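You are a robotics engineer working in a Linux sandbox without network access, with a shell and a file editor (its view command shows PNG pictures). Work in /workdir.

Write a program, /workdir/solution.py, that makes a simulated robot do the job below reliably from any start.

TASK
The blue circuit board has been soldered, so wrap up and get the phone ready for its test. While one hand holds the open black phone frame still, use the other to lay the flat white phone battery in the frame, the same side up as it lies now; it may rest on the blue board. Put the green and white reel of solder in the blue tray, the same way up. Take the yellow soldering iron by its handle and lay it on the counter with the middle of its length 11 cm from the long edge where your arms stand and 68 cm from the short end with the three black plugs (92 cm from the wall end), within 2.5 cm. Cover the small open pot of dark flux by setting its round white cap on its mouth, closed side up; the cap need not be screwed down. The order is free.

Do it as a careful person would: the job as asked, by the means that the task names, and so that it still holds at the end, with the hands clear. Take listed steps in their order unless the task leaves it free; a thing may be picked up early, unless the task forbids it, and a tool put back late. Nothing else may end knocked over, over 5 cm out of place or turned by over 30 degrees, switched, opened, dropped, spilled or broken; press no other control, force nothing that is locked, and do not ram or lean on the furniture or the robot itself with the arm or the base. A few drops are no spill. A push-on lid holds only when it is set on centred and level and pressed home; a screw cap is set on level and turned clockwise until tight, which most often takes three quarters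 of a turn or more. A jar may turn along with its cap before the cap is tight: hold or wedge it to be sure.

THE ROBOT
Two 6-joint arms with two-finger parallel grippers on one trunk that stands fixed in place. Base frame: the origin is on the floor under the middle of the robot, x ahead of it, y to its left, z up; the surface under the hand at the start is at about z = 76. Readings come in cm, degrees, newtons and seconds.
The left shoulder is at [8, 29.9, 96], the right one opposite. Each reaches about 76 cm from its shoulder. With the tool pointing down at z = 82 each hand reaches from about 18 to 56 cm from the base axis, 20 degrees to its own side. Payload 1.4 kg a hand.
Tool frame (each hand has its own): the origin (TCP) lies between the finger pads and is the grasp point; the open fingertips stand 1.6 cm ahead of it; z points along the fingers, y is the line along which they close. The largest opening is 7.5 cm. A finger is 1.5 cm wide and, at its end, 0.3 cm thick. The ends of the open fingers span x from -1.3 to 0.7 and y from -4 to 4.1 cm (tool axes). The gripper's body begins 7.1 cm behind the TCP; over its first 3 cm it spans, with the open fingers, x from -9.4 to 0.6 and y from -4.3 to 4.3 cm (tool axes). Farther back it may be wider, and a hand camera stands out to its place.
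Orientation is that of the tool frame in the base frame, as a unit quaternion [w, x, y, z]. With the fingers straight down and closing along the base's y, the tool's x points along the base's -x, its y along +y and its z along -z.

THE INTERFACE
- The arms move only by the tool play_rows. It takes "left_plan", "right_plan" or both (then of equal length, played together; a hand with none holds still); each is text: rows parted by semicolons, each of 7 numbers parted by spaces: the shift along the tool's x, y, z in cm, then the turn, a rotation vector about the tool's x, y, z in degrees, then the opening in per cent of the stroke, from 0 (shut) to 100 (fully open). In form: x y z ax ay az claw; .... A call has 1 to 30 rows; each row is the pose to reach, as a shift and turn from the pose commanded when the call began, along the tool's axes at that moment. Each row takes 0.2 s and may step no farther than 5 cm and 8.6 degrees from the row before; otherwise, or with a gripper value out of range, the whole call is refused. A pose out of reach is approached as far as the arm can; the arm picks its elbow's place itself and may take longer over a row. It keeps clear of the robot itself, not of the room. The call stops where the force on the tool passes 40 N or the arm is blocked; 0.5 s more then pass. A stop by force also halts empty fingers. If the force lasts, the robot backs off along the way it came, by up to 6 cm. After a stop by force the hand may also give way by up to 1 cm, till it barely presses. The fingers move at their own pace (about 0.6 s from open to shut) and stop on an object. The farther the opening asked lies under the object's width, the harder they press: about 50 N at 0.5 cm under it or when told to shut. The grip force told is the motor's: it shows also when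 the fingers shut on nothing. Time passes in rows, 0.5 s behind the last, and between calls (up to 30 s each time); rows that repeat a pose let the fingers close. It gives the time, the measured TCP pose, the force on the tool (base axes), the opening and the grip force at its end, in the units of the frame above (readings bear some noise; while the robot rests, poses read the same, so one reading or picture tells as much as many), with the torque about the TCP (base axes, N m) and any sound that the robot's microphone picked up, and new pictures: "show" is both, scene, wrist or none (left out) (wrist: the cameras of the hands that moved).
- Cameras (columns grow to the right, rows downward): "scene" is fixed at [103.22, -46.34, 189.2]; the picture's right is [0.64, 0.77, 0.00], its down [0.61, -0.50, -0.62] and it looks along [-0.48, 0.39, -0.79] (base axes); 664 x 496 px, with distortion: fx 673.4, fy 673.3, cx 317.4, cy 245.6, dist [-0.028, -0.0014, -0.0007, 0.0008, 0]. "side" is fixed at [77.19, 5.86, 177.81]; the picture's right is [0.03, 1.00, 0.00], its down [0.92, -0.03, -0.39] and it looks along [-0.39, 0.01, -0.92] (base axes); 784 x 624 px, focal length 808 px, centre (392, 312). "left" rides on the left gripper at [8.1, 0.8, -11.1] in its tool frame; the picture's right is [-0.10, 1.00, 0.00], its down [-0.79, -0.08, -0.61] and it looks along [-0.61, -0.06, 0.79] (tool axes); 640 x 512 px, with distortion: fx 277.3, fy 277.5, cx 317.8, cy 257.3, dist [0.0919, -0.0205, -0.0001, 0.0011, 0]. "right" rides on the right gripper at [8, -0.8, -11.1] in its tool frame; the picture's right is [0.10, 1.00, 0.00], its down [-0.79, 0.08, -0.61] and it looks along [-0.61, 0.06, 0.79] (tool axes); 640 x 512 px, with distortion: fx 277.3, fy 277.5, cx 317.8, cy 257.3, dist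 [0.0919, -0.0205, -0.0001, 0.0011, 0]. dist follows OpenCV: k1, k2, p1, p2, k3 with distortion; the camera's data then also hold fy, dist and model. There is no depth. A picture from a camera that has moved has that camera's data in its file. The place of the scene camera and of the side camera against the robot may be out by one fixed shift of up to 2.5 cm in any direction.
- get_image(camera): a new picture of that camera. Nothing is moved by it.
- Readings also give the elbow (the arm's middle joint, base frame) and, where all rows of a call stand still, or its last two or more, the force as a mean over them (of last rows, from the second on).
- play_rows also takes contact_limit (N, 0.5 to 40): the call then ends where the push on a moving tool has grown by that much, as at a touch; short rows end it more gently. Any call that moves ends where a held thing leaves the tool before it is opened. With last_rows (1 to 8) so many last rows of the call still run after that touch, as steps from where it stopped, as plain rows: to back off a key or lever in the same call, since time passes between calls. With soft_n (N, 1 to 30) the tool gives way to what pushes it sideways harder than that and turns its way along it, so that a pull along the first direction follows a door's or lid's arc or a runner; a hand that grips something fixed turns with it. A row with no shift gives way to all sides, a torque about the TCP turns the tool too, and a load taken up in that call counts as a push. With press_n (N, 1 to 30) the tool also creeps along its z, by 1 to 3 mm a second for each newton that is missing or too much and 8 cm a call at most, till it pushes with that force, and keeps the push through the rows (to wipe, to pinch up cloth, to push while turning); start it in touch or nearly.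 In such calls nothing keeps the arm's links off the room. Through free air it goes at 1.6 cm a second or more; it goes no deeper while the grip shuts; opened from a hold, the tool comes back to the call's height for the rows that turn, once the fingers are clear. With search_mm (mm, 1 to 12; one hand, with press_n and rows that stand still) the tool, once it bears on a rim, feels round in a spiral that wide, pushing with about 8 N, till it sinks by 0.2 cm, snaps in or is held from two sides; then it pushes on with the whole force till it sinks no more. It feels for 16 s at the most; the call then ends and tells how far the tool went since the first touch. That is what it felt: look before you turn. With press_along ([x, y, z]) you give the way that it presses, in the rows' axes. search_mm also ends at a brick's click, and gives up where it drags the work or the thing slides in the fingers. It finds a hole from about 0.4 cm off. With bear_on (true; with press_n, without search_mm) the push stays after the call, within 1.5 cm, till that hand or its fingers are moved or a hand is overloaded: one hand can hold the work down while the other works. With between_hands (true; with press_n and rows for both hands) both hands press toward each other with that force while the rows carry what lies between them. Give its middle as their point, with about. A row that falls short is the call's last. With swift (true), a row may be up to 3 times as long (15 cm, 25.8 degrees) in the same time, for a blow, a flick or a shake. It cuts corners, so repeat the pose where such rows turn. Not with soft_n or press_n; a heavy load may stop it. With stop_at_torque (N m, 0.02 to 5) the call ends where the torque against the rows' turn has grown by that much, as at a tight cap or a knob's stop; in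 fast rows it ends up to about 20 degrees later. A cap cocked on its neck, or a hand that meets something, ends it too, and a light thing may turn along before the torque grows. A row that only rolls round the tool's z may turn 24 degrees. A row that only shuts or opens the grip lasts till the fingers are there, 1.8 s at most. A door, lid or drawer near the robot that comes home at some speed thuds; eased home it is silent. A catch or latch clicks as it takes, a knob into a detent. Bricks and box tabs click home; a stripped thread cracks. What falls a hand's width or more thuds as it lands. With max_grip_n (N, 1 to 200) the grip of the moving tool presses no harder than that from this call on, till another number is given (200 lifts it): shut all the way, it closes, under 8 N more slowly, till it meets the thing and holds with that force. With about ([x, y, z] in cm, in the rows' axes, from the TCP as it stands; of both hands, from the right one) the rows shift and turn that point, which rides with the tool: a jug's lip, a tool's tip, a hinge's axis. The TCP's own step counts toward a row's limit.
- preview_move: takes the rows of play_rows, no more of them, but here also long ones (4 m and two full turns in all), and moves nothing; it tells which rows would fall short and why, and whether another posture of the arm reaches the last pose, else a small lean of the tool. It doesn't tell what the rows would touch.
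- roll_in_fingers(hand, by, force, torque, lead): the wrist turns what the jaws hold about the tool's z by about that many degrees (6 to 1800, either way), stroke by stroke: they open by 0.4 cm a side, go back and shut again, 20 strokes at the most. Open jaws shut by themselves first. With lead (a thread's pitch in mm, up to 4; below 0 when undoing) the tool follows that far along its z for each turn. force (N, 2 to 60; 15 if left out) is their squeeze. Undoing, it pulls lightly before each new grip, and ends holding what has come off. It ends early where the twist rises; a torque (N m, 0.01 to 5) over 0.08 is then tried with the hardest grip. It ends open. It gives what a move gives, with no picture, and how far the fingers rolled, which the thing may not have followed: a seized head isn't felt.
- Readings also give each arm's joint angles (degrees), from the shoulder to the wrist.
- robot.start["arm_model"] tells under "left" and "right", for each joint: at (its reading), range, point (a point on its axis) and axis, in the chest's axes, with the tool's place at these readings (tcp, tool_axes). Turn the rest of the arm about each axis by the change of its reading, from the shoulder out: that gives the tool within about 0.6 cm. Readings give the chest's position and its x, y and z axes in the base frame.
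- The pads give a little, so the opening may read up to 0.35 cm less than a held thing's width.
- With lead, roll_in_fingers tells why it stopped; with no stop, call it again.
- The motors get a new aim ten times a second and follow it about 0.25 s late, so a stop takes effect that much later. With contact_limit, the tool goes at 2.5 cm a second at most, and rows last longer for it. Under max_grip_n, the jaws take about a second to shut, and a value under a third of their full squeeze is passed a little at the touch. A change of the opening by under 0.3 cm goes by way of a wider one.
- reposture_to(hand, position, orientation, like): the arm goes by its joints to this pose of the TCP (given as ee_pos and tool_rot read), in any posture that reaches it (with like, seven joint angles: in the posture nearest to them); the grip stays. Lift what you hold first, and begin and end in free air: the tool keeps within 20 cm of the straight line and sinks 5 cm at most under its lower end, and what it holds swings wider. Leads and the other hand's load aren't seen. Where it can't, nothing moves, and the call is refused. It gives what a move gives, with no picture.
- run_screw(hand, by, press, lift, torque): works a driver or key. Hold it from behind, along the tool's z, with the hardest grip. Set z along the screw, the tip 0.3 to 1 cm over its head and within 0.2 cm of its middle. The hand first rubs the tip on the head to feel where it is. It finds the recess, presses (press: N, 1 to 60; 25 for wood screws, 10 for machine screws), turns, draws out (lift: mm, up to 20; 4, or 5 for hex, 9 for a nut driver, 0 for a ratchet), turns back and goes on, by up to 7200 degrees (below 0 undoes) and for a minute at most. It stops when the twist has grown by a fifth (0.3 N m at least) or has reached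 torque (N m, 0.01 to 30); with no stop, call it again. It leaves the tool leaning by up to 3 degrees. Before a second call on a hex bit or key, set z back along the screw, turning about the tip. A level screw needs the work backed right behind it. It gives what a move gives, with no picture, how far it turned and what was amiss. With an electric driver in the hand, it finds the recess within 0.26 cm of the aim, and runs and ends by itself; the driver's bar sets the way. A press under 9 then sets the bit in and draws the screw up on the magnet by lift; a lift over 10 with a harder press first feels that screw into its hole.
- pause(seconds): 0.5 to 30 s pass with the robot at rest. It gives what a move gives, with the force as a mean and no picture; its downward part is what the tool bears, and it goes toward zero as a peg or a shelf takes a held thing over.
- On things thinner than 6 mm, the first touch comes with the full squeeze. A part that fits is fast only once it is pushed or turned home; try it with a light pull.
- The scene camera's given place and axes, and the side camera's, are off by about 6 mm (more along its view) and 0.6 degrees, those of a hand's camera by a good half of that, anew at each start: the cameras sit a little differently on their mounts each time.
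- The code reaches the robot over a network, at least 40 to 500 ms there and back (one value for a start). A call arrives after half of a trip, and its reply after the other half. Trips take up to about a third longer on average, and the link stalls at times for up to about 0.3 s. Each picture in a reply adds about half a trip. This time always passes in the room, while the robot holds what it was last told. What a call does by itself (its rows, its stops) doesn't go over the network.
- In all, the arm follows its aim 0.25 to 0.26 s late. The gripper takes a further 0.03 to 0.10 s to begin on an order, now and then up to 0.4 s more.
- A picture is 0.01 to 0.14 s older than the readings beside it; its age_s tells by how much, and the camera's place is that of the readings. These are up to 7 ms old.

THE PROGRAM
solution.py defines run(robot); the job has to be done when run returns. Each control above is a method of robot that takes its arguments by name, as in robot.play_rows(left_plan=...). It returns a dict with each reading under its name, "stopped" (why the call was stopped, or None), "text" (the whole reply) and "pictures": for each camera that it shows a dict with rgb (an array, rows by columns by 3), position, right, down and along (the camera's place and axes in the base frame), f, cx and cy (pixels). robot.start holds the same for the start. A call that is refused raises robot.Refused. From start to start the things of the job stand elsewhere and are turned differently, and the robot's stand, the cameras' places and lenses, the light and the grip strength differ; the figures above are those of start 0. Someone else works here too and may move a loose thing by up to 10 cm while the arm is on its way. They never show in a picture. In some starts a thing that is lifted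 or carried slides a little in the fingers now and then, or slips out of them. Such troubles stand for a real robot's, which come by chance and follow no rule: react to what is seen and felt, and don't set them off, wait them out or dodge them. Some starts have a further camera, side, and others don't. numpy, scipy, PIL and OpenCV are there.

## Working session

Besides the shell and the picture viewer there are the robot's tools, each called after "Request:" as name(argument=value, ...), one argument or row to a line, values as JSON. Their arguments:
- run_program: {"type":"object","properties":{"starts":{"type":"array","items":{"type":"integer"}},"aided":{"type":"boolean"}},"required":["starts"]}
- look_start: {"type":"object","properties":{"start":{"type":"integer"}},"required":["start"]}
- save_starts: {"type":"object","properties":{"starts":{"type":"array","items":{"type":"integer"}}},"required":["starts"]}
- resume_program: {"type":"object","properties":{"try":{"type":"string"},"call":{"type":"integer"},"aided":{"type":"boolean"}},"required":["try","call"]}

Start 0 reads:
time: 0.0
left_ee_pos: [31.28, 28.4, 101.71]
left_tool_rot: [-0.004, 0.0, 1.0, -0.003]
left_wrist_force: [-0.4, 0.4, 0.0]
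left_wrist_torque: [-0.02, 0.0, 0.0]
left_finger_gap: 7.49
left_grasp_force: 0.0
left_joint angles: [2.8, 6.4, 0.0, 89.5, 84.5, 89.6, 2.9]
left_elbow: [11.02, 29.89, 122.16]
right_ee_pos: [39.7, -29.77, 88.46]
right_tool_rot: [0.001, -0.005, 1.0, 0.003]
right_wrist_force: [-0.1, 0.8, -0.2]
right_wrist_torque: [0.01, 0.01, 0.0]
right_finger_gap: 7.5
right_grasp_force: 0.1
right_joint angles: [0.3, 26.7, 0.0, 93.4, 59.8, 89.6, -0.3]
right_elbow: [19.72, -29.8, 119.68]
chest position: [0.0, 0.0, 96.0]
chest axes: [[1.0, 0.0, 0.0], [0.0, 1.0, 0.0], [0.0, 0.0, 1.0]]
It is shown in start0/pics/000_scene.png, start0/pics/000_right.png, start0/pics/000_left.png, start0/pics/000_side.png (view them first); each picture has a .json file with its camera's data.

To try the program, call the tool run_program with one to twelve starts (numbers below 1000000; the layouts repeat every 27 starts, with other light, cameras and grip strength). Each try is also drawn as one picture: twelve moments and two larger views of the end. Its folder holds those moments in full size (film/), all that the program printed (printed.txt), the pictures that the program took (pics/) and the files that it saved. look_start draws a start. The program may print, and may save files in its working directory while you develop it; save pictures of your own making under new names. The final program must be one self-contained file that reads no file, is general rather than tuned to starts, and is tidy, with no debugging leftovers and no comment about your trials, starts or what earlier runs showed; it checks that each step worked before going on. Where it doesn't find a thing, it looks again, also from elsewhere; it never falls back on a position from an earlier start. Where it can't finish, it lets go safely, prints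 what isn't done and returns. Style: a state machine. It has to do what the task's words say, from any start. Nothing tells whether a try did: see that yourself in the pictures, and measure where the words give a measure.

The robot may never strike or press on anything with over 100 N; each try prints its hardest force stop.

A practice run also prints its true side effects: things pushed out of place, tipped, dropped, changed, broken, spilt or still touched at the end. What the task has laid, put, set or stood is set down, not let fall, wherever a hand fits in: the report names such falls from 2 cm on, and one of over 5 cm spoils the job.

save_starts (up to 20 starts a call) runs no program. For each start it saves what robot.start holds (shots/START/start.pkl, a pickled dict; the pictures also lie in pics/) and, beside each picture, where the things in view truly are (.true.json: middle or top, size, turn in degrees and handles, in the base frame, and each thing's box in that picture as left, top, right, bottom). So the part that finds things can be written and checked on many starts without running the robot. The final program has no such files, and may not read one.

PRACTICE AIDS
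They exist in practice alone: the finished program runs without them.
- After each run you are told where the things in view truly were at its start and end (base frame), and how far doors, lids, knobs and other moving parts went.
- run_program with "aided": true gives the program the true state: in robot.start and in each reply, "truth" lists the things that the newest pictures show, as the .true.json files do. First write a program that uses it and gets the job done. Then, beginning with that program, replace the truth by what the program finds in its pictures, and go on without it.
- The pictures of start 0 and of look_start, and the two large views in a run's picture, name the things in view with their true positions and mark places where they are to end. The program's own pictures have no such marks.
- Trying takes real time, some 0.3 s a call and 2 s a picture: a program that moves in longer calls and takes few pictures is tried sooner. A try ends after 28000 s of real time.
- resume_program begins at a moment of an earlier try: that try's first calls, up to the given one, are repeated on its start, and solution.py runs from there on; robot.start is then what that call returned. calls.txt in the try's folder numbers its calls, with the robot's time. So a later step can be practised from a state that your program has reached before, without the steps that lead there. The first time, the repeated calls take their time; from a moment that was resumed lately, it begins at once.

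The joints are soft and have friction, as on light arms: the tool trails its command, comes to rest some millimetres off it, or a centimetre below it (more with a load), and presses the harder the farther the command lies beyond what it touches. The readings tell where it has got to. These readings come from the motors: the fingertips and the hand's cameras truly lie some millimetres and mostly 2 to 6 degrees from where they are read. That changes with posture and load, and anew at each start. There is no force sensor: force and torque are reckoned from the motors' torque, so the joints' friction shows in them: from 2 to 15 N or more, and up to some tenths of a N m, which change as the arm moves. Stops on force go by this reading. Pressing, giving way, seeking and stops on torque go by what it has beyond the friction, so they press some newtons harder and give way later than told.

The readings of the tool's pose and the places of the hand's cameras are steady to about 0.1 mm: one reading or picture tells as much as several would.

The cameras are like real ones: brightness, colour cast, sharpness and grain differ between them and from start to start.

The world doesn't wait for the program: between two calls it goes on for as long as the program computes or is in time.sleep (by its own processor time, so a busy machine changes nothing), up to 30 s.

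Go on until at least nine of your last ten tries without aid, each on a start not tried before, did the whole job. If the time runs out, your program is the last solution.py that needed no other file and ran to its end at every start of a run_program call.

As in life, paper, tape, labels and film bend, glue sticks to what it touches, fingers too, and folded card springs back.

```bash
cd /workdir; ls -laR . | head -50; nproc; free -g; python3 -c "import cv2, numpy, scipy; print(cv2.__version__, numpy.__version__, scipy.__version__)"
```

```text
.:
total 16
drwxr-xr-x  4 agent agent 4096 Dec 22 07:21 .
drwxr-xr-x 22 root  root  4096 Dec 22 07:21 ..
drwxr-xr-x  2 agent agent 4096 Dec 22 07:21 pics
drwxr-xr-x  3 agent agent 4096 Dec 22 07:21 start0

./pics:
total 8
drwxr-xr-x 2 agent agent 4096 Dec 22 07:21 .
drwxr-xr-x 4 agent agent 4096 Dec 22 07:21 ..

./start0:
total 12
drwxr-xr-x 3 agent agent 4096 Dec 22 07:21 .
drwxr-xr-x 4 agent agent 4096 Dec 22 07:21 ..
drwxr-xr-x 2 agent agent 4096 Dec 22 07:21 pics

./start0/pics:
total 2132
drwxr-xr-x 2 agent agent   4096 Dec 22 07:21 .
drwxr-xr-x 3 agent agent   4096 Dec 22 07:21 ..
-rw-r--r-- 1 agent agent    276 Jan  1  1970 000_left.json
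-rw-r--r-- 1 agent agent 497033 Jan  1  1970 000_left.png
-rw-r--r-- 1 agent agent    273 Jan  1  1970 000_right.json
-rw-r--r-- 1 agent agent 449513 Jan  1  1970 000_right.png
-rw-r--r-- 1 agent agent    275 Jan  1  1970 000_scene.json
-rw-r--r-- 1 agent agent 496611 Jan  1  1970 000_scene.png
-rw-r--r-- 1 agent agent    192 Jan  1  1970 000_side.json
-rw-r--r-- 1 agent agent 705780 Jan  1  1970 000_side.png
2
               total        used        free      shared  buff/cache   available
Mem:               3           0           3           0           0           3
Swap:              0           0           0
4.12.0 2.3.5 1.16.1
```

View /workdir/start0/pics/000_scene.png

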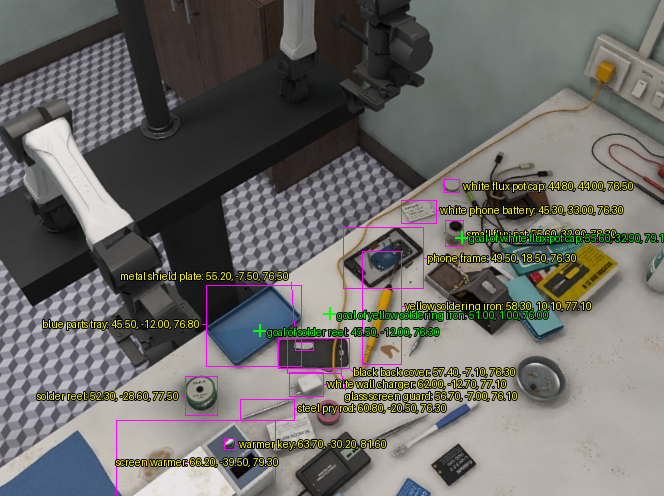

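View /workdir/start0/pics/000_side.png

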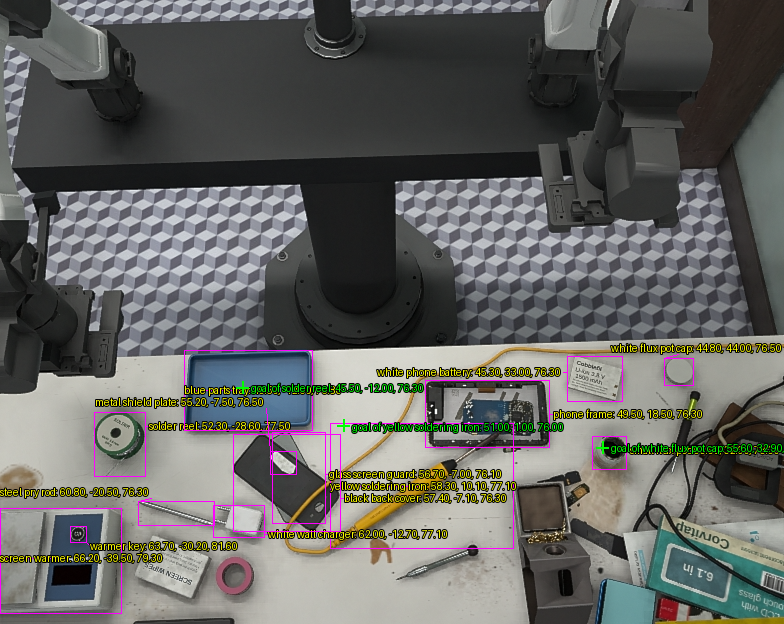

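View /workdir/start0/pics/000_left.png

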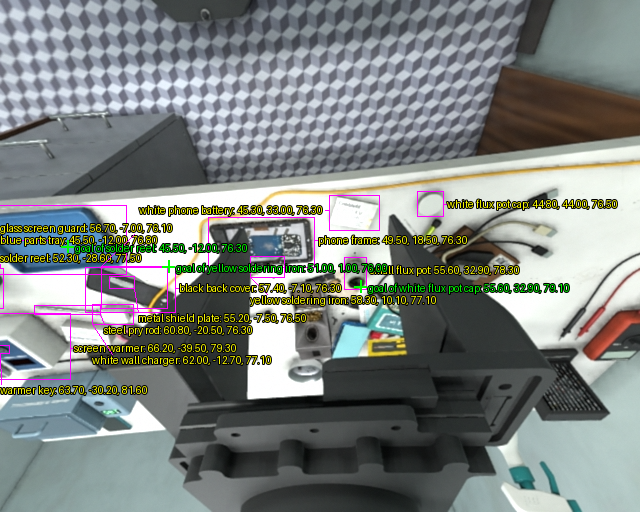

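View /workdir/start0/pics/000_right.png

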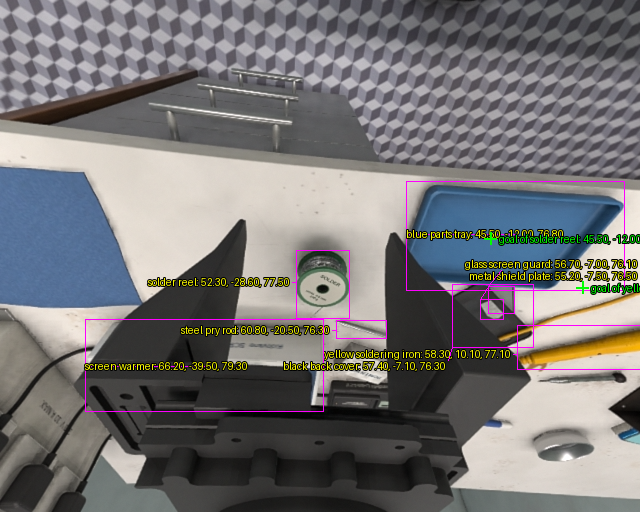

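Request:
save_starts(
  starts=[0,1,2,3,4,5,6,7,8,9,10,11,12,13,14,15,16,17,18,19],
)

```text
shots/0: start.pkl, pics/000_scene.true.json, pics/000_right.true.json, pics/000_left.true.json, pics/000_side.true.json
shots/1: start.pkl, pics/000_scene.true.json, pics/000_right.true.json, pics/000_left.true.json, pics/000_side.true.json
shots/2: start.pkl, pics/000_scene.true.json, pics/000_right.true.json, pics/000_left.true.json, pics/000_side.true.json
shots/3: start.pkl, pics/000_scene.true.json, pics/000_right.true.json, pics/000_left.true.json, pics/000_side.true.json
shots/4: start.pkl, pics/000_scene.true.json, pics/000_right.true.json, pics/000_left.true.json, pics/000_side.true.json
shots/5: start.pkl, pics/000_scene.true.json, pics/000_right.true.json, pics/000_left.true.json, pics/000_side.true.json
shots/6: start.pkl, pics/000_scene.true.json, pics/000_right.true.json, pics/000_left.true.json, pics/000_side.true.json
shots/7: start.pkl, pics/000_scene.true.json, pics/000_right.true.json, pics/000_left.true.json, pics/000_side.true.json
shots/8: start.pkl, pics/000_scene.true.json, pics/000_right.true.json, pics/000_left.true.json, pics/000_side.true.json
shots/9: start.pkl, pics/000_scene.true.json, pics/000_right.true.json, pics/000_left.true.json, pics/000_side.true.json
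shots/10: start.pkl, pics/000_scene.true.json, pics/000_right.true.json, pics/000_left.true.json, pics/000_side.true.json
shots/11: start.pkl, pics/000_scene.true.json, pics/000_right.true.json, pics/000_left.true.json, pics/000_side.true.json
shots/12: start.pkl, pics/000_scene.true.json, pics/000_right.true.json, pics/000_left.true.json, pics/000_side.true.json
shots/13: start.pkl, pics/000_scene.true.json, pics/000_right.true.json, pics/000_left.true.json, pics/000_side.true.json
shots/14: start.pkl, pics/000_scene.true.json, pics/000_right.true.json, pics/000_left.true.json, pics/000_side.true.json
shots/15: start.pkl, pics/000_scene.true.json, pics/000_right.true.json, pics/000_left.true.json, pics/000_side.true.json
shots/16: start.pkl, pics/000_scene.true.json, pics/000_right.true.json, pics/000_left.true.json, pics/000_side.true.json
shots/17: start.pkl, pics/000_scene.true.json, pics/000_right.true.json, pics/000_left.true.json, pics/000_side.true.json
shots/18: start.pkl, pics/000_scene.true.json, pics/000_right.true.json, pics/000_left.true.json, pics/000_side.true.json
shots/19: start.pkl, pics/000_scene.true.json, pics/000_right.true.json, pics/000_left.true.json, pics/000_side.true.json
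```

```bash
cd /workdir; cat start0/pics/*.json; ls -R shots | head -40; df -h .
```

```text
{"position": [23.33, 29.36, 112.8], "right": [0.0965, 0.9953, -0.0071], "down": [0.7913, -0.0725, 0.6071], "along": [0.6038, -0.0642, -0.7946], "f": 277.3, "cx": 317.8, "cy": 257.3, "fy": 277.5, "dist": [0.0919, -0.0205, -0.0001, 0.0011, 0], "model": "radial", "age_s": 0.095}{"position": [31.62, -30.74, 99.5], "right": [-0.1076, 0.9942, 0.0065], "down": [0.7847, 0.081, 0.6146], "along": [0.6105, 0.0712, -0.7888], "f": 277.3, "cx": 317.8, "cy": 257.3, "fy": 277.5, "dist": [0.0919, -0.0205, -0.0001, 0.0011, 0], "model": "radial", "age_s": 0.106}{"position": [103.22, -46.34, 189.2], "right": [0.6355, 0.7721, 0.0], "down": [0.6072, -0.4998, -0.6176], "along": [-0.4768, 0.3925, -0.7865], "f": 673.4, "cx": 317.4, "cy": 245.6, "fy": 673.3, "dist": [-0.028, -0.0014, -0.0007, 0.0008, 0], "model": "radial", "age_s": 0.093}{"position": [77.19, 5.86, 177.81], "right": [0.0332, 0.9994, 0.0], "down": [0.9194, -0.0305, -0.3922], "along": [-0.392, 0.013, -0.9199], "f": 808.1, "cx": 392.0, "cy": 312.0, "age_s": 0.118}shots:
0
1
10
11
12
13
14
15
16
17
18
19
2
3
4
5
6
7
8
9

shots/0:
pics
start.pkl

shots/0/pics:
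000_left.json
000_left.png
000_left.true.json
000_right.json
000_right.png
000_right.true.json
000_scene.json
000_scene.png
000_scene.true.json
000_side.json
000_side.png
000_side.true.json

Filesystem      Size  Used Avail Use% Mounted on
/dev/vda        252G  1.5G   80G   2% /
```

Request:
save_starts(
  starts=[20,21,22,23,24,25,26,27,28,29,30,31,32,33,34,35,36,37,38,39],
)

```text
shots/20: start.pkl, pics/000_scene.true.json, pics/000_right.true.json, pics/000_left.true.json, pics/000_side.true.json
shots/21: start.pkl, pics/000_scene.true.json, pics/000_right.true.json, pics/000_left.true.json, pics/000_side.true.json
shots/22: start.pkl, pics/000_scene.true.json, pics/000_right.true.json, pics/000_left.true.json, pics/000_side.true.json
shots/23: start.pkl, pics/000_scene.true.json, pics/000_right.true.json, pics/000_left.true.json, pics/000_side.true.json
shots/24: start.pkl, pics/000_scene.true.json, pics/000_right.true.json, pics/000_left.true.json, pics/000_side.true.json
shots/25: start.pkl, pics/000_scene.true.json, pics/000_right.true.json, pics/000_left.true.json, pics/000_side.true.json
shots/26: start.pkl, pics/000_scene.true.json, pics/000_right.true.json, pics/000_left.true.json, pics/000_side.true.json
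shots/27: start.pkl, pics/000_scene.true.json, pics/000_right.true.json, pics/000_left.true.json, pics/000_side.true.json
shots/28: start.pkl, pics/000_scene.true.json, pics/000_right.true.json, pics/000_left.true.json, pics/000_side.true.json
shots/29: start.pkl, pics/000_scene.true.json, pics/000_right.true.json, pics/000_left.true.json, pics/000_side.true.json
shots/30: start.pkl, pics/000_scene.true.json, pics/000_right.true.json, pics/000_left.true.json, pics/000_side.true.json
shots/31: start.pkl, pics/000_scene.true.json, pics/000_right.true.json, pics/000_left.true.json, pics/000_side.true.json
shots/32: start.pkl, pics/000_scene.true.json, pics/000_right.true.json, pics/000_left.true.json, pics/000_side.true.json
shots/33: start.pkl, pics/000_scene.true.json, pics/000_right.true.json, pics/000_left.true.json, pics/000_side.true.json
shots/34: start.pkl, pics/000_scene.true.json, pics/000_right.true.json, pics/000_left.true.json, pics/000_side.true.json
shots/35: start.pkl, pics/000_scene.true.json, pics/000_right.true.json, pics/000_left.true.json, pics/000_side.true.json
shots/36: start.pkl, pics/000_scene.true.json, pics/000_right.true.json, pics/000_left.true.json, pics/000_side.true.json
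shots/37: start.pkl, pics/000_scene.true.json, pics/000_right.true.json, pics/000_left.true.json, pics/000_side.true.json
shots/38: start.pkl, pics/000_scene.true.json, pics/000_right.true.json, pics/000_left.true.json, pics/000_side.true.json
shots/39: start.pkl, pics/000_scene.true.json, pics/000_right.true.json, pics/000_left.true.json, pics/000_side.true.json
```

```bash
cd /workdir; cat shots/0/pics/000_scene.true.json; echo; python3 -c "
import pickle
d=pickle.load(open('shots/0/start.pkl','rb'))
def sh(d,ind=0):
    for k,v in d.items():
        if isinstance(v,dict):
            print(' '*ind+k); sh(v,ind+2)
        else:
            print(' '*ind+k, getattr(v,'shape',None) if k=='rgb' else v)
sh(d)
"
```

```text
{"time_s": 0.0, "things": [{"name": "phone frame", "centre": [49.5, 18.5, 76.3], "size": [15.6, 8.6, 0.7], "yaw": -92.0, "tilt": 0, "foot_top_z": [76.0, 76.7], "box": [343, 227, 423, 288]}, {"name": "white phone battery", "centre": [45.3, 33.0, 76.3], "size": [6.3, 4.5, 0.6], "yaw": 71.0, "tilt": 0, "foot_top_z": [76.0, 76.5], "box": [401, 200, 436, 223]}, {"name": "solder reel", "centre": [52.3, -28.6, 77.5], "size": [5.4, 7.7, 3.0], "yaw": 61.0, "tilt": 0, "foot_top_z": [76.0, 79.0], "box": [185, 376, 217, 415]}, {"name": "blue parts tray", "top": [45.5, -12.0, 76.3], "size": [15.0, 9.0], "yaw": -90.0}, {"name": "yellow soldering iron", "centre": [58.3, 10.1, 77.1], "size": [26.9, 2.2, 2.2], "yaw": 121.0, "tilt": 2, "foot_top_z": [75.6, 78.6], "box": [362, 251, 401, 364]}, {"name": "repair counter", "top": [54.0, 23.0, 76.0], "size": [54.0, 24.0], "yaw": -90.0}, {"name": "white flux pot cap", "centre": [44.8, 44.0, 76.5], "size": [3.5, 3.4, 1.0], "yaw": -90.0, "tilt": 0, "foot_top_z": [76.0, 76.9], "box": [444, 179, 459, 192]}, {"name": "small flux pot",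 "centre": [55.6, 32.9, 78.3], "size": [3.1, 3.1, 4.7], "yaw": -78.0, "tilt": 0, "foot_top_z": [76.0, 80.7], "box": [445, 220, 463, 246]}, {"name": "blue parts tray", "centre": [45.5, -12.0, 76.8], "size": [16.0, 10.0, 1.6], "yaw": -90.0, "tilt": 0, "foot_top_z": [76.0, 77.6], "box": [206, 285, 301, 366]}, {"name": "warmer key", "centre": [63.7, -30.2, 81.6], "handles": [[63.7, -30.2, 81.8]], "moves": "slides", "axis": [0.0, 0.0, -1.0], "now": -0.0, "shut_open": [0.0, 0.2], "box": [224, 438, 235, 449]}, {"name": "steel pry rod", "centre": [60.8, -20.5, 76.3], "size": [10.0, 0.7, 0.6], "yaw": -108.0, "tilt": 0, "foot_top_z": [76.0, 76.6], "box": [240, 399, 294, 420]}, {"name": "metal shield plate", "centre": [55.2, -7.5, 76.5], "size": [3.7, 1.5, 0.2], "yaw": -128.0, "tilt": 0, "foot_top_z": [76.4, 76.6], "box": [295, 342, 313, 350]}, {"name": "screen warmer", "centre": [66.2, -39.5, 79.3], "size": [25.0, 11.0, 6.6], "yaw": -90.0, "tilt": 0, "foot_top_z": [76.0, 82.6], "box": [116, 420, 275, 509]}, {"name": "white wall charger", "centre": [62.0, -12.7, 77.1], "size": [5.7, 3.0, 2.2], "yaw": -105.0, "tilt": 0, "foot_top_z": [76.0, 78.2], "box": [289, 372, 323, 396]}, {"name": "glass screen guard", "centre": [56.7, -7.0, 76.1], "size": [10.4, 5.8, 0.2], "yaw": -151.0, "tilt": 0, "foot_top_z": [76.0, 76.2], "box": [287, 330, 341, 373]}, {"name": "black back cover", "centre": [57.4, -7.1, 76.3], "size": [13.0, 5.8, 0.2], "yaw": -128.0, "tilt": 0, "foot_top_z": [76.2, 76.4], "box": [278, 338, 349, 368]}]}
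stopped None
text time: 0.0
left_ee_pos: [31.28, 28.4, 101.71]
left_tool_rot: [-0.004, 0.0, 1.0, -0.003]
left_wrist_force: [-0.4, 0.4, 0.0]
left_wrist_torque: [-0.02, 0.0, 0.0]
left_finger_gap: 7.49
left_grasp_force: 0.0
left_joint angles: [2.8, 6.4, 0.0, 89.5, 84.5, 89.6, 2.9]
left_elbow: [11.02, 29.89, 122.16]
right_ee_pos: [39.7, -29.77, 88.46]
right_tool_rot: [0.001, -0.005, 1.0, 0.003]
right_wrist_force: [-0.1, 0.8, -0.2]
right_wrist_torque: [0.01, 0.01, 0.0]
right_finger_gap: 7.5
right_grasp_force: 0.1
right_joint angles: [0.3, 26.7, 0.0, 93.4, 59.8, 89.6, -0.3]
right_elbow: [19.72, -29.8, 119.68]
chest position: [0.0, 0.0, 96.0]
chest axes: [[1.0, 0.0, 0.0], [0.0, 1.0, 0.0], [0.0, 0.0, 1.0]]
time 0.0
left_ee_pos [31.28, 28.4, 101.71]
left_tool_rot [-0.004, 0.0, 1.0, -0.003]
left_wrist_force [-0.4, 0.4, 0.0]
left_wrist_torque [-0.02, 0.0, 0.0]
left_finger_gap 7.49
left_grasp_force 0.0
left_joint angles [2.8, 6.4, 0.0, 89.5, 84.5, 89.6, 2.9]
left_elbow [11.02, 29.89, 122.16]
right_ee_pos [39.7, -29.77, 88.46]
right_tool_rot [0.001, -0.005, 1.0, 0.003]
right_wrist_force [-0.1, 0.8, -0.2]
right_wrist_torque [0.01, 0.01, 0.0]
right_finger_gap 7.5
right_grasp_force 0.1
right_joint angles [0.3, 26.7, 0.0, 93.4, 59.8, 89.6, -0.3]
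right_elbow [19.72, -29.8, 119.68]
chest position [0.0, 0.0, 96.0]
chest axes [[1.0, 0.0, 0.0], [0.0, 1.0, 0.0], [0.0, 0.0, 1.0]]
pictures
  scene
    position [103.22 -46.34 189.2 ]
    right [0.6355 0.7721 0.    ]
    down [ 0.6072 -0.4998 -0.6176]
    along [-0.4768  0.3925 -0.7865]
    f 673.4
    cx 317.4
    cy 245.6
    fy 673.3
    dist [-0.028  -0.0014 -0.0007  0.0008  0.    ]
    model radial
    age_s 0.093
    rgb (496, 664, 3)
  right
    position [ 31.62 -30.74  99.5 ]
    right [-0.1076  0.9942  0.0065]
    down [0.7847 0.081  0.6146]
    along [ 0.6105  0.0712 -0.7888]
    f 277.3
    cx 317.8
    cy 257.3
    fy 277.5
    dist [ 0.0919 -0.0205 -0.0001  0.0011  0.    ]
    model radial
    age_s 0.106
    rgb (512, 640, 3)
  left
    position [ 23.33  29.36 112.8 ]
    right [ 0.0965  0.9953 -0.0071]
    down [ 0.7913 -0.0725  0.6071]
    along [ 0.6038 -0.0642 -0.7946]
    f 277.3
    cx 317.8
    cy 257.3
    fy 277.5
    dist [ 0.0919 -0.0205 -0.0001  0.0011  0.    ]
    model radial
    age_s 0.095
    rgb (512, 640, 3)
  side
    position [ 77.19   5.86 177.81]
    right [0.0332 0.9994 0.    ]
    down [ 0.9194 -0.0305 -0.3922]
    along [-0.392   0.013  -0.9199]
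    f 808.1
    cx 392.0
    cy 312.0
    age_s 0.118
    rgb (624, 784, 3)
arm_model
  left
    at [2.84, 6.36, 0.0, 89.53, 84.54, 89.6, 2.89]
    range [[-148.0, 173.0], [-88.0, 118.0], [0.0, 0.0], [2.0, 175.0], [-88.0, 88.0], [2.0, 178.0], [-118.0, 118.0]]
    point [[6.0, 30.0, -4.09], [8.0, 29.9, 0.0], [8.0, 29.9, 0.0], [10.92, 29.75, 26.24], [35.88, 28.51, 29.69], [39.76, 28.32, 22.26], [35.79, 28.5, 18.76]]
    axis [[0.0, 0.0, -1.0], [0.0496, 0.9988, 0.0], [0.0, 0.0, 0.0], [0.0496, 0.9988, 0.0], [0.0496, 0.9988, 0.0], [0.9987, -0.0496, -0.0076], [0.0079, 0.0066, 0.9999]]
    slides [False, False, False, False, False, False, False]
    tcp [31.29, 28.41, 5.7]
    tool_axes [[-1.0, -0.0007, 0.0079], [-0.0008, 1.0, -0.0066], [-0.0079, -0.0066, -0.9999]]
  right
    at [0.25, 26.69, 0.0, 93.39, 59.83, 89.64, -0.32]
    range [[-148.0, 173.0], [-88.0, 118.0], [0.0, 0.0], [2.0, 175.0], [-88.0, 88.0], [2.0, 178.0], [-118.0, 118.0]]
    point [[6.0, -30.0, -4.09], [8.0, -29.99, 0.0], [8.0, -29.99, 0.0], [19.86, -29.94, 23.59], [44.07, -29.83, 16.5], [48.03, -29.81, 9.1], [44.08, -29.81, 5.57]]
    axis [[0.0, 0.0, 1.0], [-0.0044, 1.0, 0.0], [0.0, 0.0, 0.0], [-0.0044, 1.0, 0.0], [-0.0044, 1.0, 0.0], [-1.0, -0.0044, -0.0015], [0.0015, 0.0063, -1.0]]
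    slides [False, False, False, False, False, False, False]
    tcp [39.7, -29.77, -7.54]
    tool_axes [[-1.0, -0.0101, -0.0015], [-0.0101, 0.9999, 0.0063], [0.0015, 0.0063, -1.0]]
```

```bash
cd /workdir; mkdir -p dev view; cat > dev/lay.py <<'E'
import json,glob,pickle,os
names=['phone frame','white phone battery','solder reel','blue parts tray','yellow soldering iron','white flux pot cap','small flux pot']
for s in range(40):
    T={}
    extra={}
    for f in sorted(glob.glob(f'shots/{s}/pics/*.true.json')):
        for t in json.load(open(f))['things']:
            if 'centre' in t: T[t['name']]=t
            else: extra.setdefault(t['name'],set()).add((tuple(t['top']),tuple(t['size']),t['yaw']))
    d=pickle.load(open(f'shots/{s}/start.pkl','rb'))
    print(s,'side' if 'side' in d['pictures'] else '----',d['left_ee_pos'],d['right_ee_pos'],d['pictures']['scene']['position'],d['pictures']['scene']['rgb'].shape,d['pictures']['scene']['f'], extra.get('repair counter'))
    print('    ',' | '.join(f"{n.split()[-1]} {T[n]['centre'][0]:.1f},{T[n]['centre'][1]:.1f},{T[n]['centre'][2]:.1f} y{T[n]['yaw']:.0f}" if n in T else n+' NONE' for n in names))
E
python3 dev/lay.py
```

```text
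0 side [31.28, 28.4, 101.71] [39.7, -29.77, 88.46] [103.22 -46.34 189.2 ] (496, 664, 3) 673.4 {((54.0, 23.0, 76.0), (54.0, 24.0), -90.0)}
     frame 49.5,18.5,76.3 y-92 | battery 45.3,33.0,76.3 y71 | reel 52.3,-28.6,77.5 y61 | tray 45.5,-12.0,76.8 y-90 | iron 58.3,10.1,77.1 y121 | cap 44.8,44.0,76.5 y-90 | pot 55.6,32.9,78.3 y-78
1 side [31.25, 23.93, 101.76] [26.84, -5.47, 101.82] [111.72 -20.34 138.16] (496, 664, 3) 625.2 {((49.0, 18.0, 76.0), (54.0, 24.0), -90.0)}
     frame 44.5,13.5,76.3 y-92 | battery 41.9,27.9,76.3 y-134 | reel 44.5,-34.3,77.5 y-101 | tray 40.5,-17.0,76.8 y-90 | iron 53.3,5.1,77.1 y121 | cap 39.8,39.0,76.5 y-90 | pot 53.7,31.0,78.3 y-82
2 side [31.78, 23.52, 101.75] [26.26, -7.08, 101.75] [ 99.13  -4.87 168.78] (496, 664, 3) 618.0 {((54.0, 18.0, 76.0), (54.0, 24.0), -90.0)}
     frame 49.5,13.5,76.3 y-92 | battery 47.5,26.1,76.3 y16 | reel 46.7,-42.7,77.5 y-72 | tray 45.5,-17.0,76.8 y-90 | iron 58.3,5.1,77.1 y121 | cap 44.8,39.0,76.5 y-90 | pot 57.2,28.1,78.3 y16
3 side [28.43, 17.66, 101.68] [26.78, -6.02, 101.72] [ 98.24  54.36 147.01] (496, 664, 3) 648.5 {((59.0, 18.0, 76.0), (54.0, 24.0), -90.0)}
     frame 54.5,13.5,76.3 y-92 | battery 52.2,26.9,76.3 y-153 | reel 50.0,-31.0,77.5 y-39 | tray 50.5,-17.0,76.8 y-90 | iron 63.3,5.1,77.1 y121 | cap 49.8,39.0,76.5 y-90 | pot 61.3,30.6,78.3 y-13
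4 side [31.9, 23.33, 101.77] [39.91, -30.18, 88.46] [ 96.79 -43.97 153.74] (496, 664, 3) 519.0 {((59.0, 23.0, 76.0), (54.0, 24.0), -90.0)}
     frame 54.5,18.5,76.3 y-92 | battery 50.1,31.8,76.3 y-9 | reel 52.3,-34.1,77.5 y-119 | tray 50.5,-12.0,76.8 y-90 | iron 63.3,10.1,77.1 y121 | cap 49.8,44.0,76.5 y-90 | pot 60.5,33.5,78.3 y-1
5 side [30.51, 28.62, 101.76] [26.7, -5.34, 101.76] [112.83  -2.08 145.83] (496, 664, 3) 617.5 {((54.0, 23.0, 76.0), (54.0, 24.0), -90.0)}
     frame 49.5,18.5,76.3 y-92 | battery 45.3,33.1,76.3 y168 | reel 51.7,-26.3,77.5 y-91 | tray 45.5,-12.0,76.8 y-90 | iron 58.3,10.1,77.1 y121 | cap 44.8,44.0,76.5 y-90 | pot 50.6,35.4,78.3 y-8
6 side [28.82, 16.53, 101.76] [25.78, -9.19, 101.78] [ 90.41 -32.35 165.31] (496, 664, 3) 533.5 {((49.0, 18.0, 76.0), (54.0, 24.0), -90.0)}
     frame 44.5,13.5,76.3 y-92 | battery 43.4,27.0,76.3 y-10 | reel 46.2,-42.9,77.5 y107 | tray 40.5,-17.0,76.8 y-90 | iron 53.3,5.1,77.1 y121 | cap 39.8,39.0,76.5 y-90 | pot 54.3,30.8,78.3 y-11
7 side [30.84, 24.46, 101.71] [26.68, -5.38, 101.81] [ 79.51 -36.97 156.91] (496, 664, 3) 501.8 {((54.0, 23.0, 76.0), (54.0, 24.0), -90.0)}
     frame 49.5,18.4,76.3 y-92 | battery 47.4,27.9,76.6 y169 | reel 49.1,-25.1,77.5 y83 | tray 45.5,-12.0,76.8 y-90 | iron 58.3,10.1,77.1 y121 | cap 44.8,44.0,76.5 y-90 | pot 55.1,37.0,78.3 y73
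8 side [30.22, 25.48, 101.73] [26.82, -5.23, 101.75] [118.37  33.45 148.75] (496, 664, 3) 588.8 {((59.0, 23.0, 76.0), (54.0, 24.0), -90.0)}
     frame 54.5,18.5,76.3 y-92 | battery 49.9,31.1,76.5 y7 | reel 56.8,-39.0,77.5 y167 | tray 50.5,-12.0,76.8 y-90 | iron 63.3,10.1,77.1 y121 | cap 49.8,44.0,76.5 y-90 | pot 61.0,35.2,78.3 y84
9 side [28.49, 17.25, 101.78] [25.74, -9.25, 101.81] [114.9   -5.5  145.65] (496, 664, 3) 614.5 {((54.0, 18.0, 76.0), (54.0, 24.0), -90.0)}
     frame 49.5,13.5,76.3 y-92 | battery 44.6,26.5,76.5 y61 | reel 50.4,-34.0,77.5 y7 | tray 45.5,-17.0,76.8 y-90 | iron 58.3,5.1,77.1 y121 | cap 44.8,39.0,76.5 y-90 | pot 58.4,31.6,78.3 y-102
10 side [27.9, 18.03, 101.75] [25.42, -9.75, 101.75] [123.67 -23.65 145.83] (496, 664, 3) 592.1 {((59.0, 18.0, 76.0), (54.0, 24.0), -90.0)}
     frame 54.5,13.5,76.3 y-92 | battery 50.2,27.2,76.5 y53 | reel 58.3,-43.2,77.5 y-157 | tray 50.5,-17.0,76.8 y-90 | iron 63.3,5.1,77.1 y121 | cap 49.8,39.0,76.5 y-90 | pot 63.6,28.8,78.3 y115
11 side [31.58, 23.24, 101.9] [26.84, -5.15, 101.82] [117.71 -36.98 146.93] (496, 664, 3) 641.0 {((59.0, 18.0, 76.0), (54.0, 24.0), -90.0)}
     frame 54.5,13.5,76.3 y-92 | battery 52.1,28.0,76.3 y-166 | reel 59.9,-42.1,77.5 y33 | tray 50.5,-17.0,76.8 y-90 | iron 63.3,5.1,77.1 y121 | cap 49.8,39.0,76.5 y-90 | pot 61.6,28.2,78.3 y33
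12 side [27.98, 18.0, 101.77] [26.15, -8.05, 101.73] [ 81.4  -63.97 143.16] (496, 664, 3) 487.7 {((59.0, 18.0, 76.0), (54.0, 24.0), -90.0)}
     frame 54.5,13.5,76.3 y-92 | battery 51.2,28.0,76.3 y29 | reel 51.1,-34.5,77.5 y-146 | tray 50.5,-17.0,76.8 y-90 | iron 63.3,5.1,77.1 y121 | cap 49.8,39.0,76.5 y-90 | pot 62.2,29.6,78.3 y43
13 side [28.44, 17.5, 101.73] [26.75, -5.01, 101.74] [114.1    9.42 146.14] (496, 664, 3) 626.1 {((54.0, 18.0, 76.0), (54.0, 24.0), -90.0)}
     frame 49.5,13.5,76.3 y-92 | battery 45.6,29.7,76.3 y-26 | reel 54.0,-30.6,77.5 y-179 | tray 45.5,-17.0,76.8 y-90 | iron 58.3,5.1,77.1 y121 | cap 44.8,39.0,76.5 y-90 | pot 58.7,30.4,78.3 y-83
14 side [29.98, 14.49, 101.81] [26.04, -8.5, 101.7] [ 70.52  51.04 169.9 ] (496, 664, 3) 518.1 {((59.0, 18.0, 76.0), (54.0, 24.0), -90.0)}
     frame 54.5,13.5,76.3 y-92 | battery 51.5,27.8,76.3 y100 | reel 60.0,-42.7,77.5 y-84 | tray 53.2,-24.7,76.8 y-175 | iron 63.3,5.1,77.1 y121 | cap 49.8,39.0,76.5 y-90 | pot 62.2,31.5,78.3 y-24
15 side [32.02, 23.3, 101.71] [25.87, -8.89, 101.74] [110.46 -25.69 145.21] (496, 664, 3) 608.3 {((54.0, 18.0, 76.0), (54.0, 24.0), -90.0)}
     frame 49.5,13.5,76.3 y-92 | battery 44.6,26.9,76.5 y-73 | reel 45.8,-34.9,77.5 y5 | tray 45.5,-17.0,76.8 y-90 | iron 58.3,5.1,77.1 y121 | cap 44.8,39.0,76.5 y-90 | pot 59.6,30.6,78.3 y148
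16 side [29.11, 15.99, 101.78] [25.73, -9.12, 101.78] [ 81.38 -47.91 167.97] (496, 664, 3) 487.8 {((54.0, 18.0, 76.0), (54.0, 24.0), -90.0)}
     frame 49.5,13.5,76.3 y-92 | battery 47.4,26.7,76.3 y175 | reel 43.9,-45.0,77.5 y-34 | tray 45.5,-17.0,76.8 y-90 | iron 58.3,5.1,77.1 y121 | cap 44.8,39.0,76.5 y-90 | pot 57.5,30.7,78.3 y46
17 side [28.67, 27.32, 101.69] [26.75, -4.95, 101.8] [ 93.41 -24.75 161.35] (496, 664, 3) 541.9 {((54.0, 23.0, 76.0), (54.0, 24.0), -90.0)}
     frame 49.5,18.5,76.3 y-92 | battery 45.2,32.6,76.3 y-149 | reel 49.2,-29.8,77.5 y-54 | tray 45.5,-12.0,76.8 y-90 | iron 58.3,10.1,77.1 y121 | cap 44.8,44.0,76.5 y-90 | pot 59.7,36.4,78.3 y-64
18 side [29.81, 15.12, 101.74] [26.59, -5.79, 101.77] [108.27  -1.66 165.53] (496, 664, 3) 605.6 {((59.0, 18.0, 76.0), (54.0, 24.0), -90.0)}
     frame 54.5,13.5,76.3 y-92 | battery 49.1,26.6,76.3 y85 | reel 51.2,-43.0,77.5 y-22 | tray 50.5,-17.0,76.8 y-90 | iron 63.3,5.1,77.1 y121 | cap 49.8,39.0,76.5 y-90 | pot 60.4,27.6,78.3 y177
19 side [31.76, 23.05, 101.72] [39.69, -29.74, 88.48] [ 89.12 -39.37 152.25] (496, 664, 3) 541.5 {((49.0, 23.0, 76.0), (54.0, 24.0), -90.0)}
     frame 44.5,18.5,76.3 y-92 | battery 41.5,32.2,76.3 y-17 | reel 42.6,-30.7,77.5 y58 | tray 40.5,-12.0,76.8 y-90 | iron 53.3,10.1,77.1 y121 | cap 39.8,44.0,76.5 y-90 | pot 53.5,35.2,78.3 y86
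20 side [27.94, 18.33, 101.71] [25.62, -9.6, 101.77] [121.9  -12.7  146.13] (496, 664, 3) 611.0 {((59.0, 18.0, 76.0), (54.0, 24.0), -90.0)}
     frame 54.5,13.5,76.3 y-92 | battery 51.5,25.2,76.3 y-43 | reel 49.0,-40.0,77.5 y-6 | tray 49.5,-19.7,76.8 y-91 | iron 63.3,5.1,77.1 y121 | cap 49.8,39.0,76.5 y-90 | pot 61.1,30.3,78.3 y139
21 side [29.61, 15.57, 101.78] [26.6, -5.65, 101.7] [121.91  -6.06 140.03] (496, 664, 3) 596.5 {((54.0, 18.0, 76.0), (54.0, 24.0), -90.0)}
     frame 49.5,13.5,76.3 y-92 | battery 45.5,25.9,76.3 y-91 | reel 51.5,-37.8,77.5 y-120 | tray 45.5,-17.0,76.8 y-90 | iron 58.3,5.1,77.1 y121 | cap 44.8,39.0,76.5 y-90 | pot 58.6,30.6,78.3 y111
22 side [27.56, 18.73, 101.73] [26.2, -7.97, 101.7] [117.05 -36.06 179.96] (496, 664, 3) 673.4 {((49.0, 18.0, 76.0), (54.0, 24.0), -90.0)}
     frame 44.5,13.5,76.3 y-92 | battery 44.0,28.0,76.3 y-90 | reel 40.6,-31.4,77.5 y165 | tray 40.5,-17.0,76.8 y-90 | iron 53.3,5.1,77.1 y121 | cap 39.8,39.0,76.5 y-90 | pot 54.0,30.6,78.3 y89
23 side [27.52, 18.76, 101.76] [26.12, -8.17, 101.76] [ 49.11  71.23 154.29] (496, 664, 3) 494.9 {((54.0, 18.0, 76.0), (54.0, 24.0), -90.0)}
     frame 49.5,13.5,76.3 y-92 | battery 44.3,27.5,76.5 y129 | reel 54.3,-38.3,77.5 y82 | tray 48.6,-27.4,76.8 y-172 | iron 58.3,5.1,77.1 y121 | cap 44.8,39.0,76.5 y-90 | pot 59.4,27.9,78.3 y107
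24 side [28.05, 18.28, 101.68] [26.52, -5.79, 101.7] [ 31.6  -78.68 141.18] (496, 664, 3) 469.2 {((54.0, 18.0, 76.0), (54.0, 24.0), -90.0)}
     frame 49.5,13.5,76.3 y-92 | battery 45.6,28.1,76.3 y31 | reel 44.0,-41.3,77.5 y-62 | tray 45.5,-17.0,76.8 y-90 | iron 58.3,5.1,77.1 y121 | cap 44.8,39.0,76.5 y-90 | pot 57.7,31.5,78.3 y-90
25 side [27.53, 18.57, 101.72] [26.76, -5.85, 101.8] [ 96.06  31.76 159.39] (496, 664, 3) 639.4 {((49.0, 18.0, 76.0), (54.0, 24.0), -90.0)}
     frame 44.5,13.5,76.3 y-92 | battery 42.8,28.0,76.3 y-117 | reel 50.4,-38.0,77.5 y-177 | tray 40.5,-17.0,76.8 y-90 | iron 53.3,5.1,77.1 y121 | cap 39.8,39.0,76.5 y-90 | pot 54.7,30.0,78.3 y-4
26 side [28.1, 18.12, 101.72] [26.83, -4.98, 101.73] [145.98  -2.47 165.83] (496, 664, 3) 673.4 {((54.0, 18.0, 76.0), (54.0, 24.0), -90.0)}
     frame 49.5,13.5,76.3 y-92 | battery 45.4,26.3,76.3 y36 | reel 44.5,-36.0,77.5 y-35 | tray 45.5,-17.0,76.8 y-90 | iron 58.3,5.1,77.1 y121 | cap 44.8,39.0,76.5 y-90 | pot 58.2,30.9,78.3 y129
27 side [29.11, 26.7, 101.72] [39.74, -30.25, 88.45] [110.61   9.55 153.91] (496, 664, 3) 626.2 {((54.0, 23.0, 76.0), (54.0, 24.0), -90.0)}
     frame 49.5,18.5,76.3 y-92 | battery 45.3,33.0,76.3 y71 | reel 52.3,-28.6,77.5 y61 | tray 45.5,-12.0,76.8 y-90 | iron 58.3,10.1,77.1 y121 | cap 44.8,44.0,76.5 y-90 | pot 55.6,32.9,78.3 y-78
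28 side [29.44, 15.92, 101.75] [27.09, -4.79, 101.78] [107.15  29.66 144.22] (496, 664, 3) 630.3 {((49.0, 18.0, 76.0), (54.0, 24.0), -90.0)}
     frame 44.5,13.5,76.3 y-92 | battery 41.9,27.9,76.3 y-134 | reel 44.5,-34.3,77.5 y-101 | tray 40.5,-17.0,76.8 y-90 | iron 53.3,5.1,77.1 y121 | cap 39.8,39.0,76.5 y-90 | pot 53.7,31.0,78.3 y-82
29 side [28.52, 17.57, 101.69] [26.71, -4.96, 101.77] [ 42.39 -78.72 144.29] (496, 664, 3) 454.4 {((54.0, 18.0, 76.0), (54.0, 24.0), -90.0)}
     frame 49.5,13.5,76.3 y-92 | battery 47.5,26.1,76.3 y16 | reel 46.7,-42.7,77.5 y-72 | tray 45.5,-17.0,76.8 y-90 | iron 58.3,5.1,77.1 y121 | cap 44.8,39.0,76.5 y-90 | pot 57.2,28.1,78.3 y16
30 side [28.05, 18.28, 101.71] [26.56, -5.98, 101.8] [102.   -27.09 156.61] (496, 664, 3) 617.9 {((59.0, 18.0, 76.0), (54.0, 24.0), -90.0)}
     frame 54.5,13.5,76.3 y-92 | battery 52.2,26.9,76.3 y-153 | reel 50.0,-31.0,77.5 y-39 | tray 50.5,-17.0,76.8 y-90 | iron 63.3,5.1,77.1 y121 | cap 49.8,39.0,76.5 y-90 | pot 61.3,30.6,78.3 y-13
31 side [31.09, 24.21, 101.76] [27.02, -3.65, 101.72] [119.23 -33.72 191.49] (496, 664, 3) 673.4 {((59.0, 23.0, 76.0), (54.0, 24.0), -90.0)}
     frame 54.5,18.5,76.3 y-92 | battery 50.1,31.8,76.3 y-9 | reel 52.3,-34.1,77.5 y-119 | tray 50.5,-12.0,76.8 y-90 | iron 63.3,10.1,77.1 y121 | cap 49.8,44.0,76.5 y-90 | pot 60.5,33.5,78.3 y-1
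32 side [32.37, 28.98, 101.77] [26.72, -5.18, 101.77] [101.03  25.67 158.53] (496, 664, 3) 652.6 {((54.0, 23.0, 76.0), (54.0, 24.0), -90.0)}
     frame 49.5,18.5,76.3 y-92 | battery 45.3,33.1,76.3 y168 | reel 51.7,-26.3,77.5 y-91 | tray 45.5,-12.0,76.8 y-90 | iron 58.3,10.1,77.1 y121 | cap 44.8,44.0,76.5 y-90 | pot 50.6,35.4,78.3 y-8
33 side [27.55, 18.75, 101.66] [26.38, -7.34, 101.78] [ 57.34  54.47 167.27] (496, 664, 3) 541.0 {((49.0, 18.0, 76.0), (54.0, 24.0), -90.0)}
     frame 44.5,13.5,76.3 y-92 | battery 43.4,27.0,76.3 y-10 | reel 46.2,-42.9,77.5 y107 | tray 40.5,-17.0,76.8 y-90 | iron 53.3,5.1,77.1 y121 | cap 39.8,39.0,76.5 y-90 | pot 54.3,30.8,78.3 y-11
34 side [32.16, 22.75, 101.74] [26.76, -4.99, 101.81] [ 90.69  -3.92 165.53] (496, 664, 3) 626.7 {((54.0, 23.0, 76.0), (54.0, 24.0), -90.0)}
     frame 49.5,18.4,76.3 y-92 | battery 47.4,27.9,76.6 y169 | reel 49.1,-25.1,77.5 y83 | tray 45.5,-12.0,76.8 y-90 | iron 58.3,10.1,77.1 y121 | cap 44.8,44.0,76.5 y-90 | pot 55.1,37.0,78.3 y73
35 side [32.05, 23.19, 101.77] [39.89, -30.29, 88.43] [121.27 -24.59 145.95] (496, 664, 3) 600.9 {((59.0, 23.0, 76.0), (54.0, 24.0), -90.0)}
     frame 54.5,18.5,76.3 y-92 | battery 49.8,31.1,76.5 y7 | reel 56.8,-39.0,77.5 y167 | tray 50.5,-12.0,76.8 y-90 | iron 63.3,10.1,77.1 y121 | cap 49.8,44.0,76.5 y-90 | pot 61.0,35.2,78.3 y84
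36 side [29.85, 15.34, 101.79] [26.59, -6.04, 101.8] [ 50.91  62.02 161.08] (496, 664, 3) 521.0 {((54.0, 18.0, 76.0), (54.0, 24.0), -90.0)}
     frame 49.5,13.5,76.3 y-92 | battery 44.6,26.5,76.5 y61 | reel 50.4,-34.0,77.5 y7 | tray 45.5,-17.0,76.8 y-90 | iron 58.3,5.1,77.1 y121 | cap 44.8,39.0,76.5 y-90 | pot 58.4,31.6,78.3 y-102
37 side [27.97, 17.9, 101.76] [26.03, -8.46, 101.75] [109.48 -55.91 140.23] (496, 664, 3) 527.5 {((59.0, 18.0, 76.0), (54.0, 24.0), -90.0)}
     frame 54.5,13.5,76.3 y-92 | battery 50.2,27.2,76.5 y53 | reel 58.3,-43.2,77.5 y-157 | tray 50.5,-17.0,76.8 y-90 | iron 63.3,5.1,77.1 y121 | cap 49.8,39.0,76.5 y-90 | pot 63.6,28.8,78.3 y115
38 side [28.48, 17.32, 101.71] [26.57, -5.66, 101.82] [116.88  35.89 147.56] (496, 664, 3) 638.1 {((59.0, 18.0, 76.0), (54.0, 24.0), -90.0)}
     frame 54.5,13.5,76.3 y-92 | battery 52.1,28.0,76.3 y-166 | reel 59.9,-42.1,77.5 y33 | tray 50.5,-17.0,76.8 y-90 | iron 63.3,5.1,77.1 y121 | cap 49.8,39.0,76.5 y-90 | pot 61.6,28.2,78.3 y33
39 side [33.65, 24.73, 101.79] [26.68, -5.34, 101.76] [136.2   12.24 181.73] (496, 664, 3) 673.4 {((59.0, 18.0, 76.0), (54.0, 24.0), -90.0)}
     frame 54.5,13.5,76.3 y-92 | battery 51.2,28.0,76.3 y29 | reel 51.1,-34.5,77.5 y-146 | tray 50.5,-17.0,76.8 y-90 | iron 63.3,5.1,77.1 y121 | cap 49.8,39.0,76.5 y-90 | pot 62.2,29.6,78.3 y43
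```

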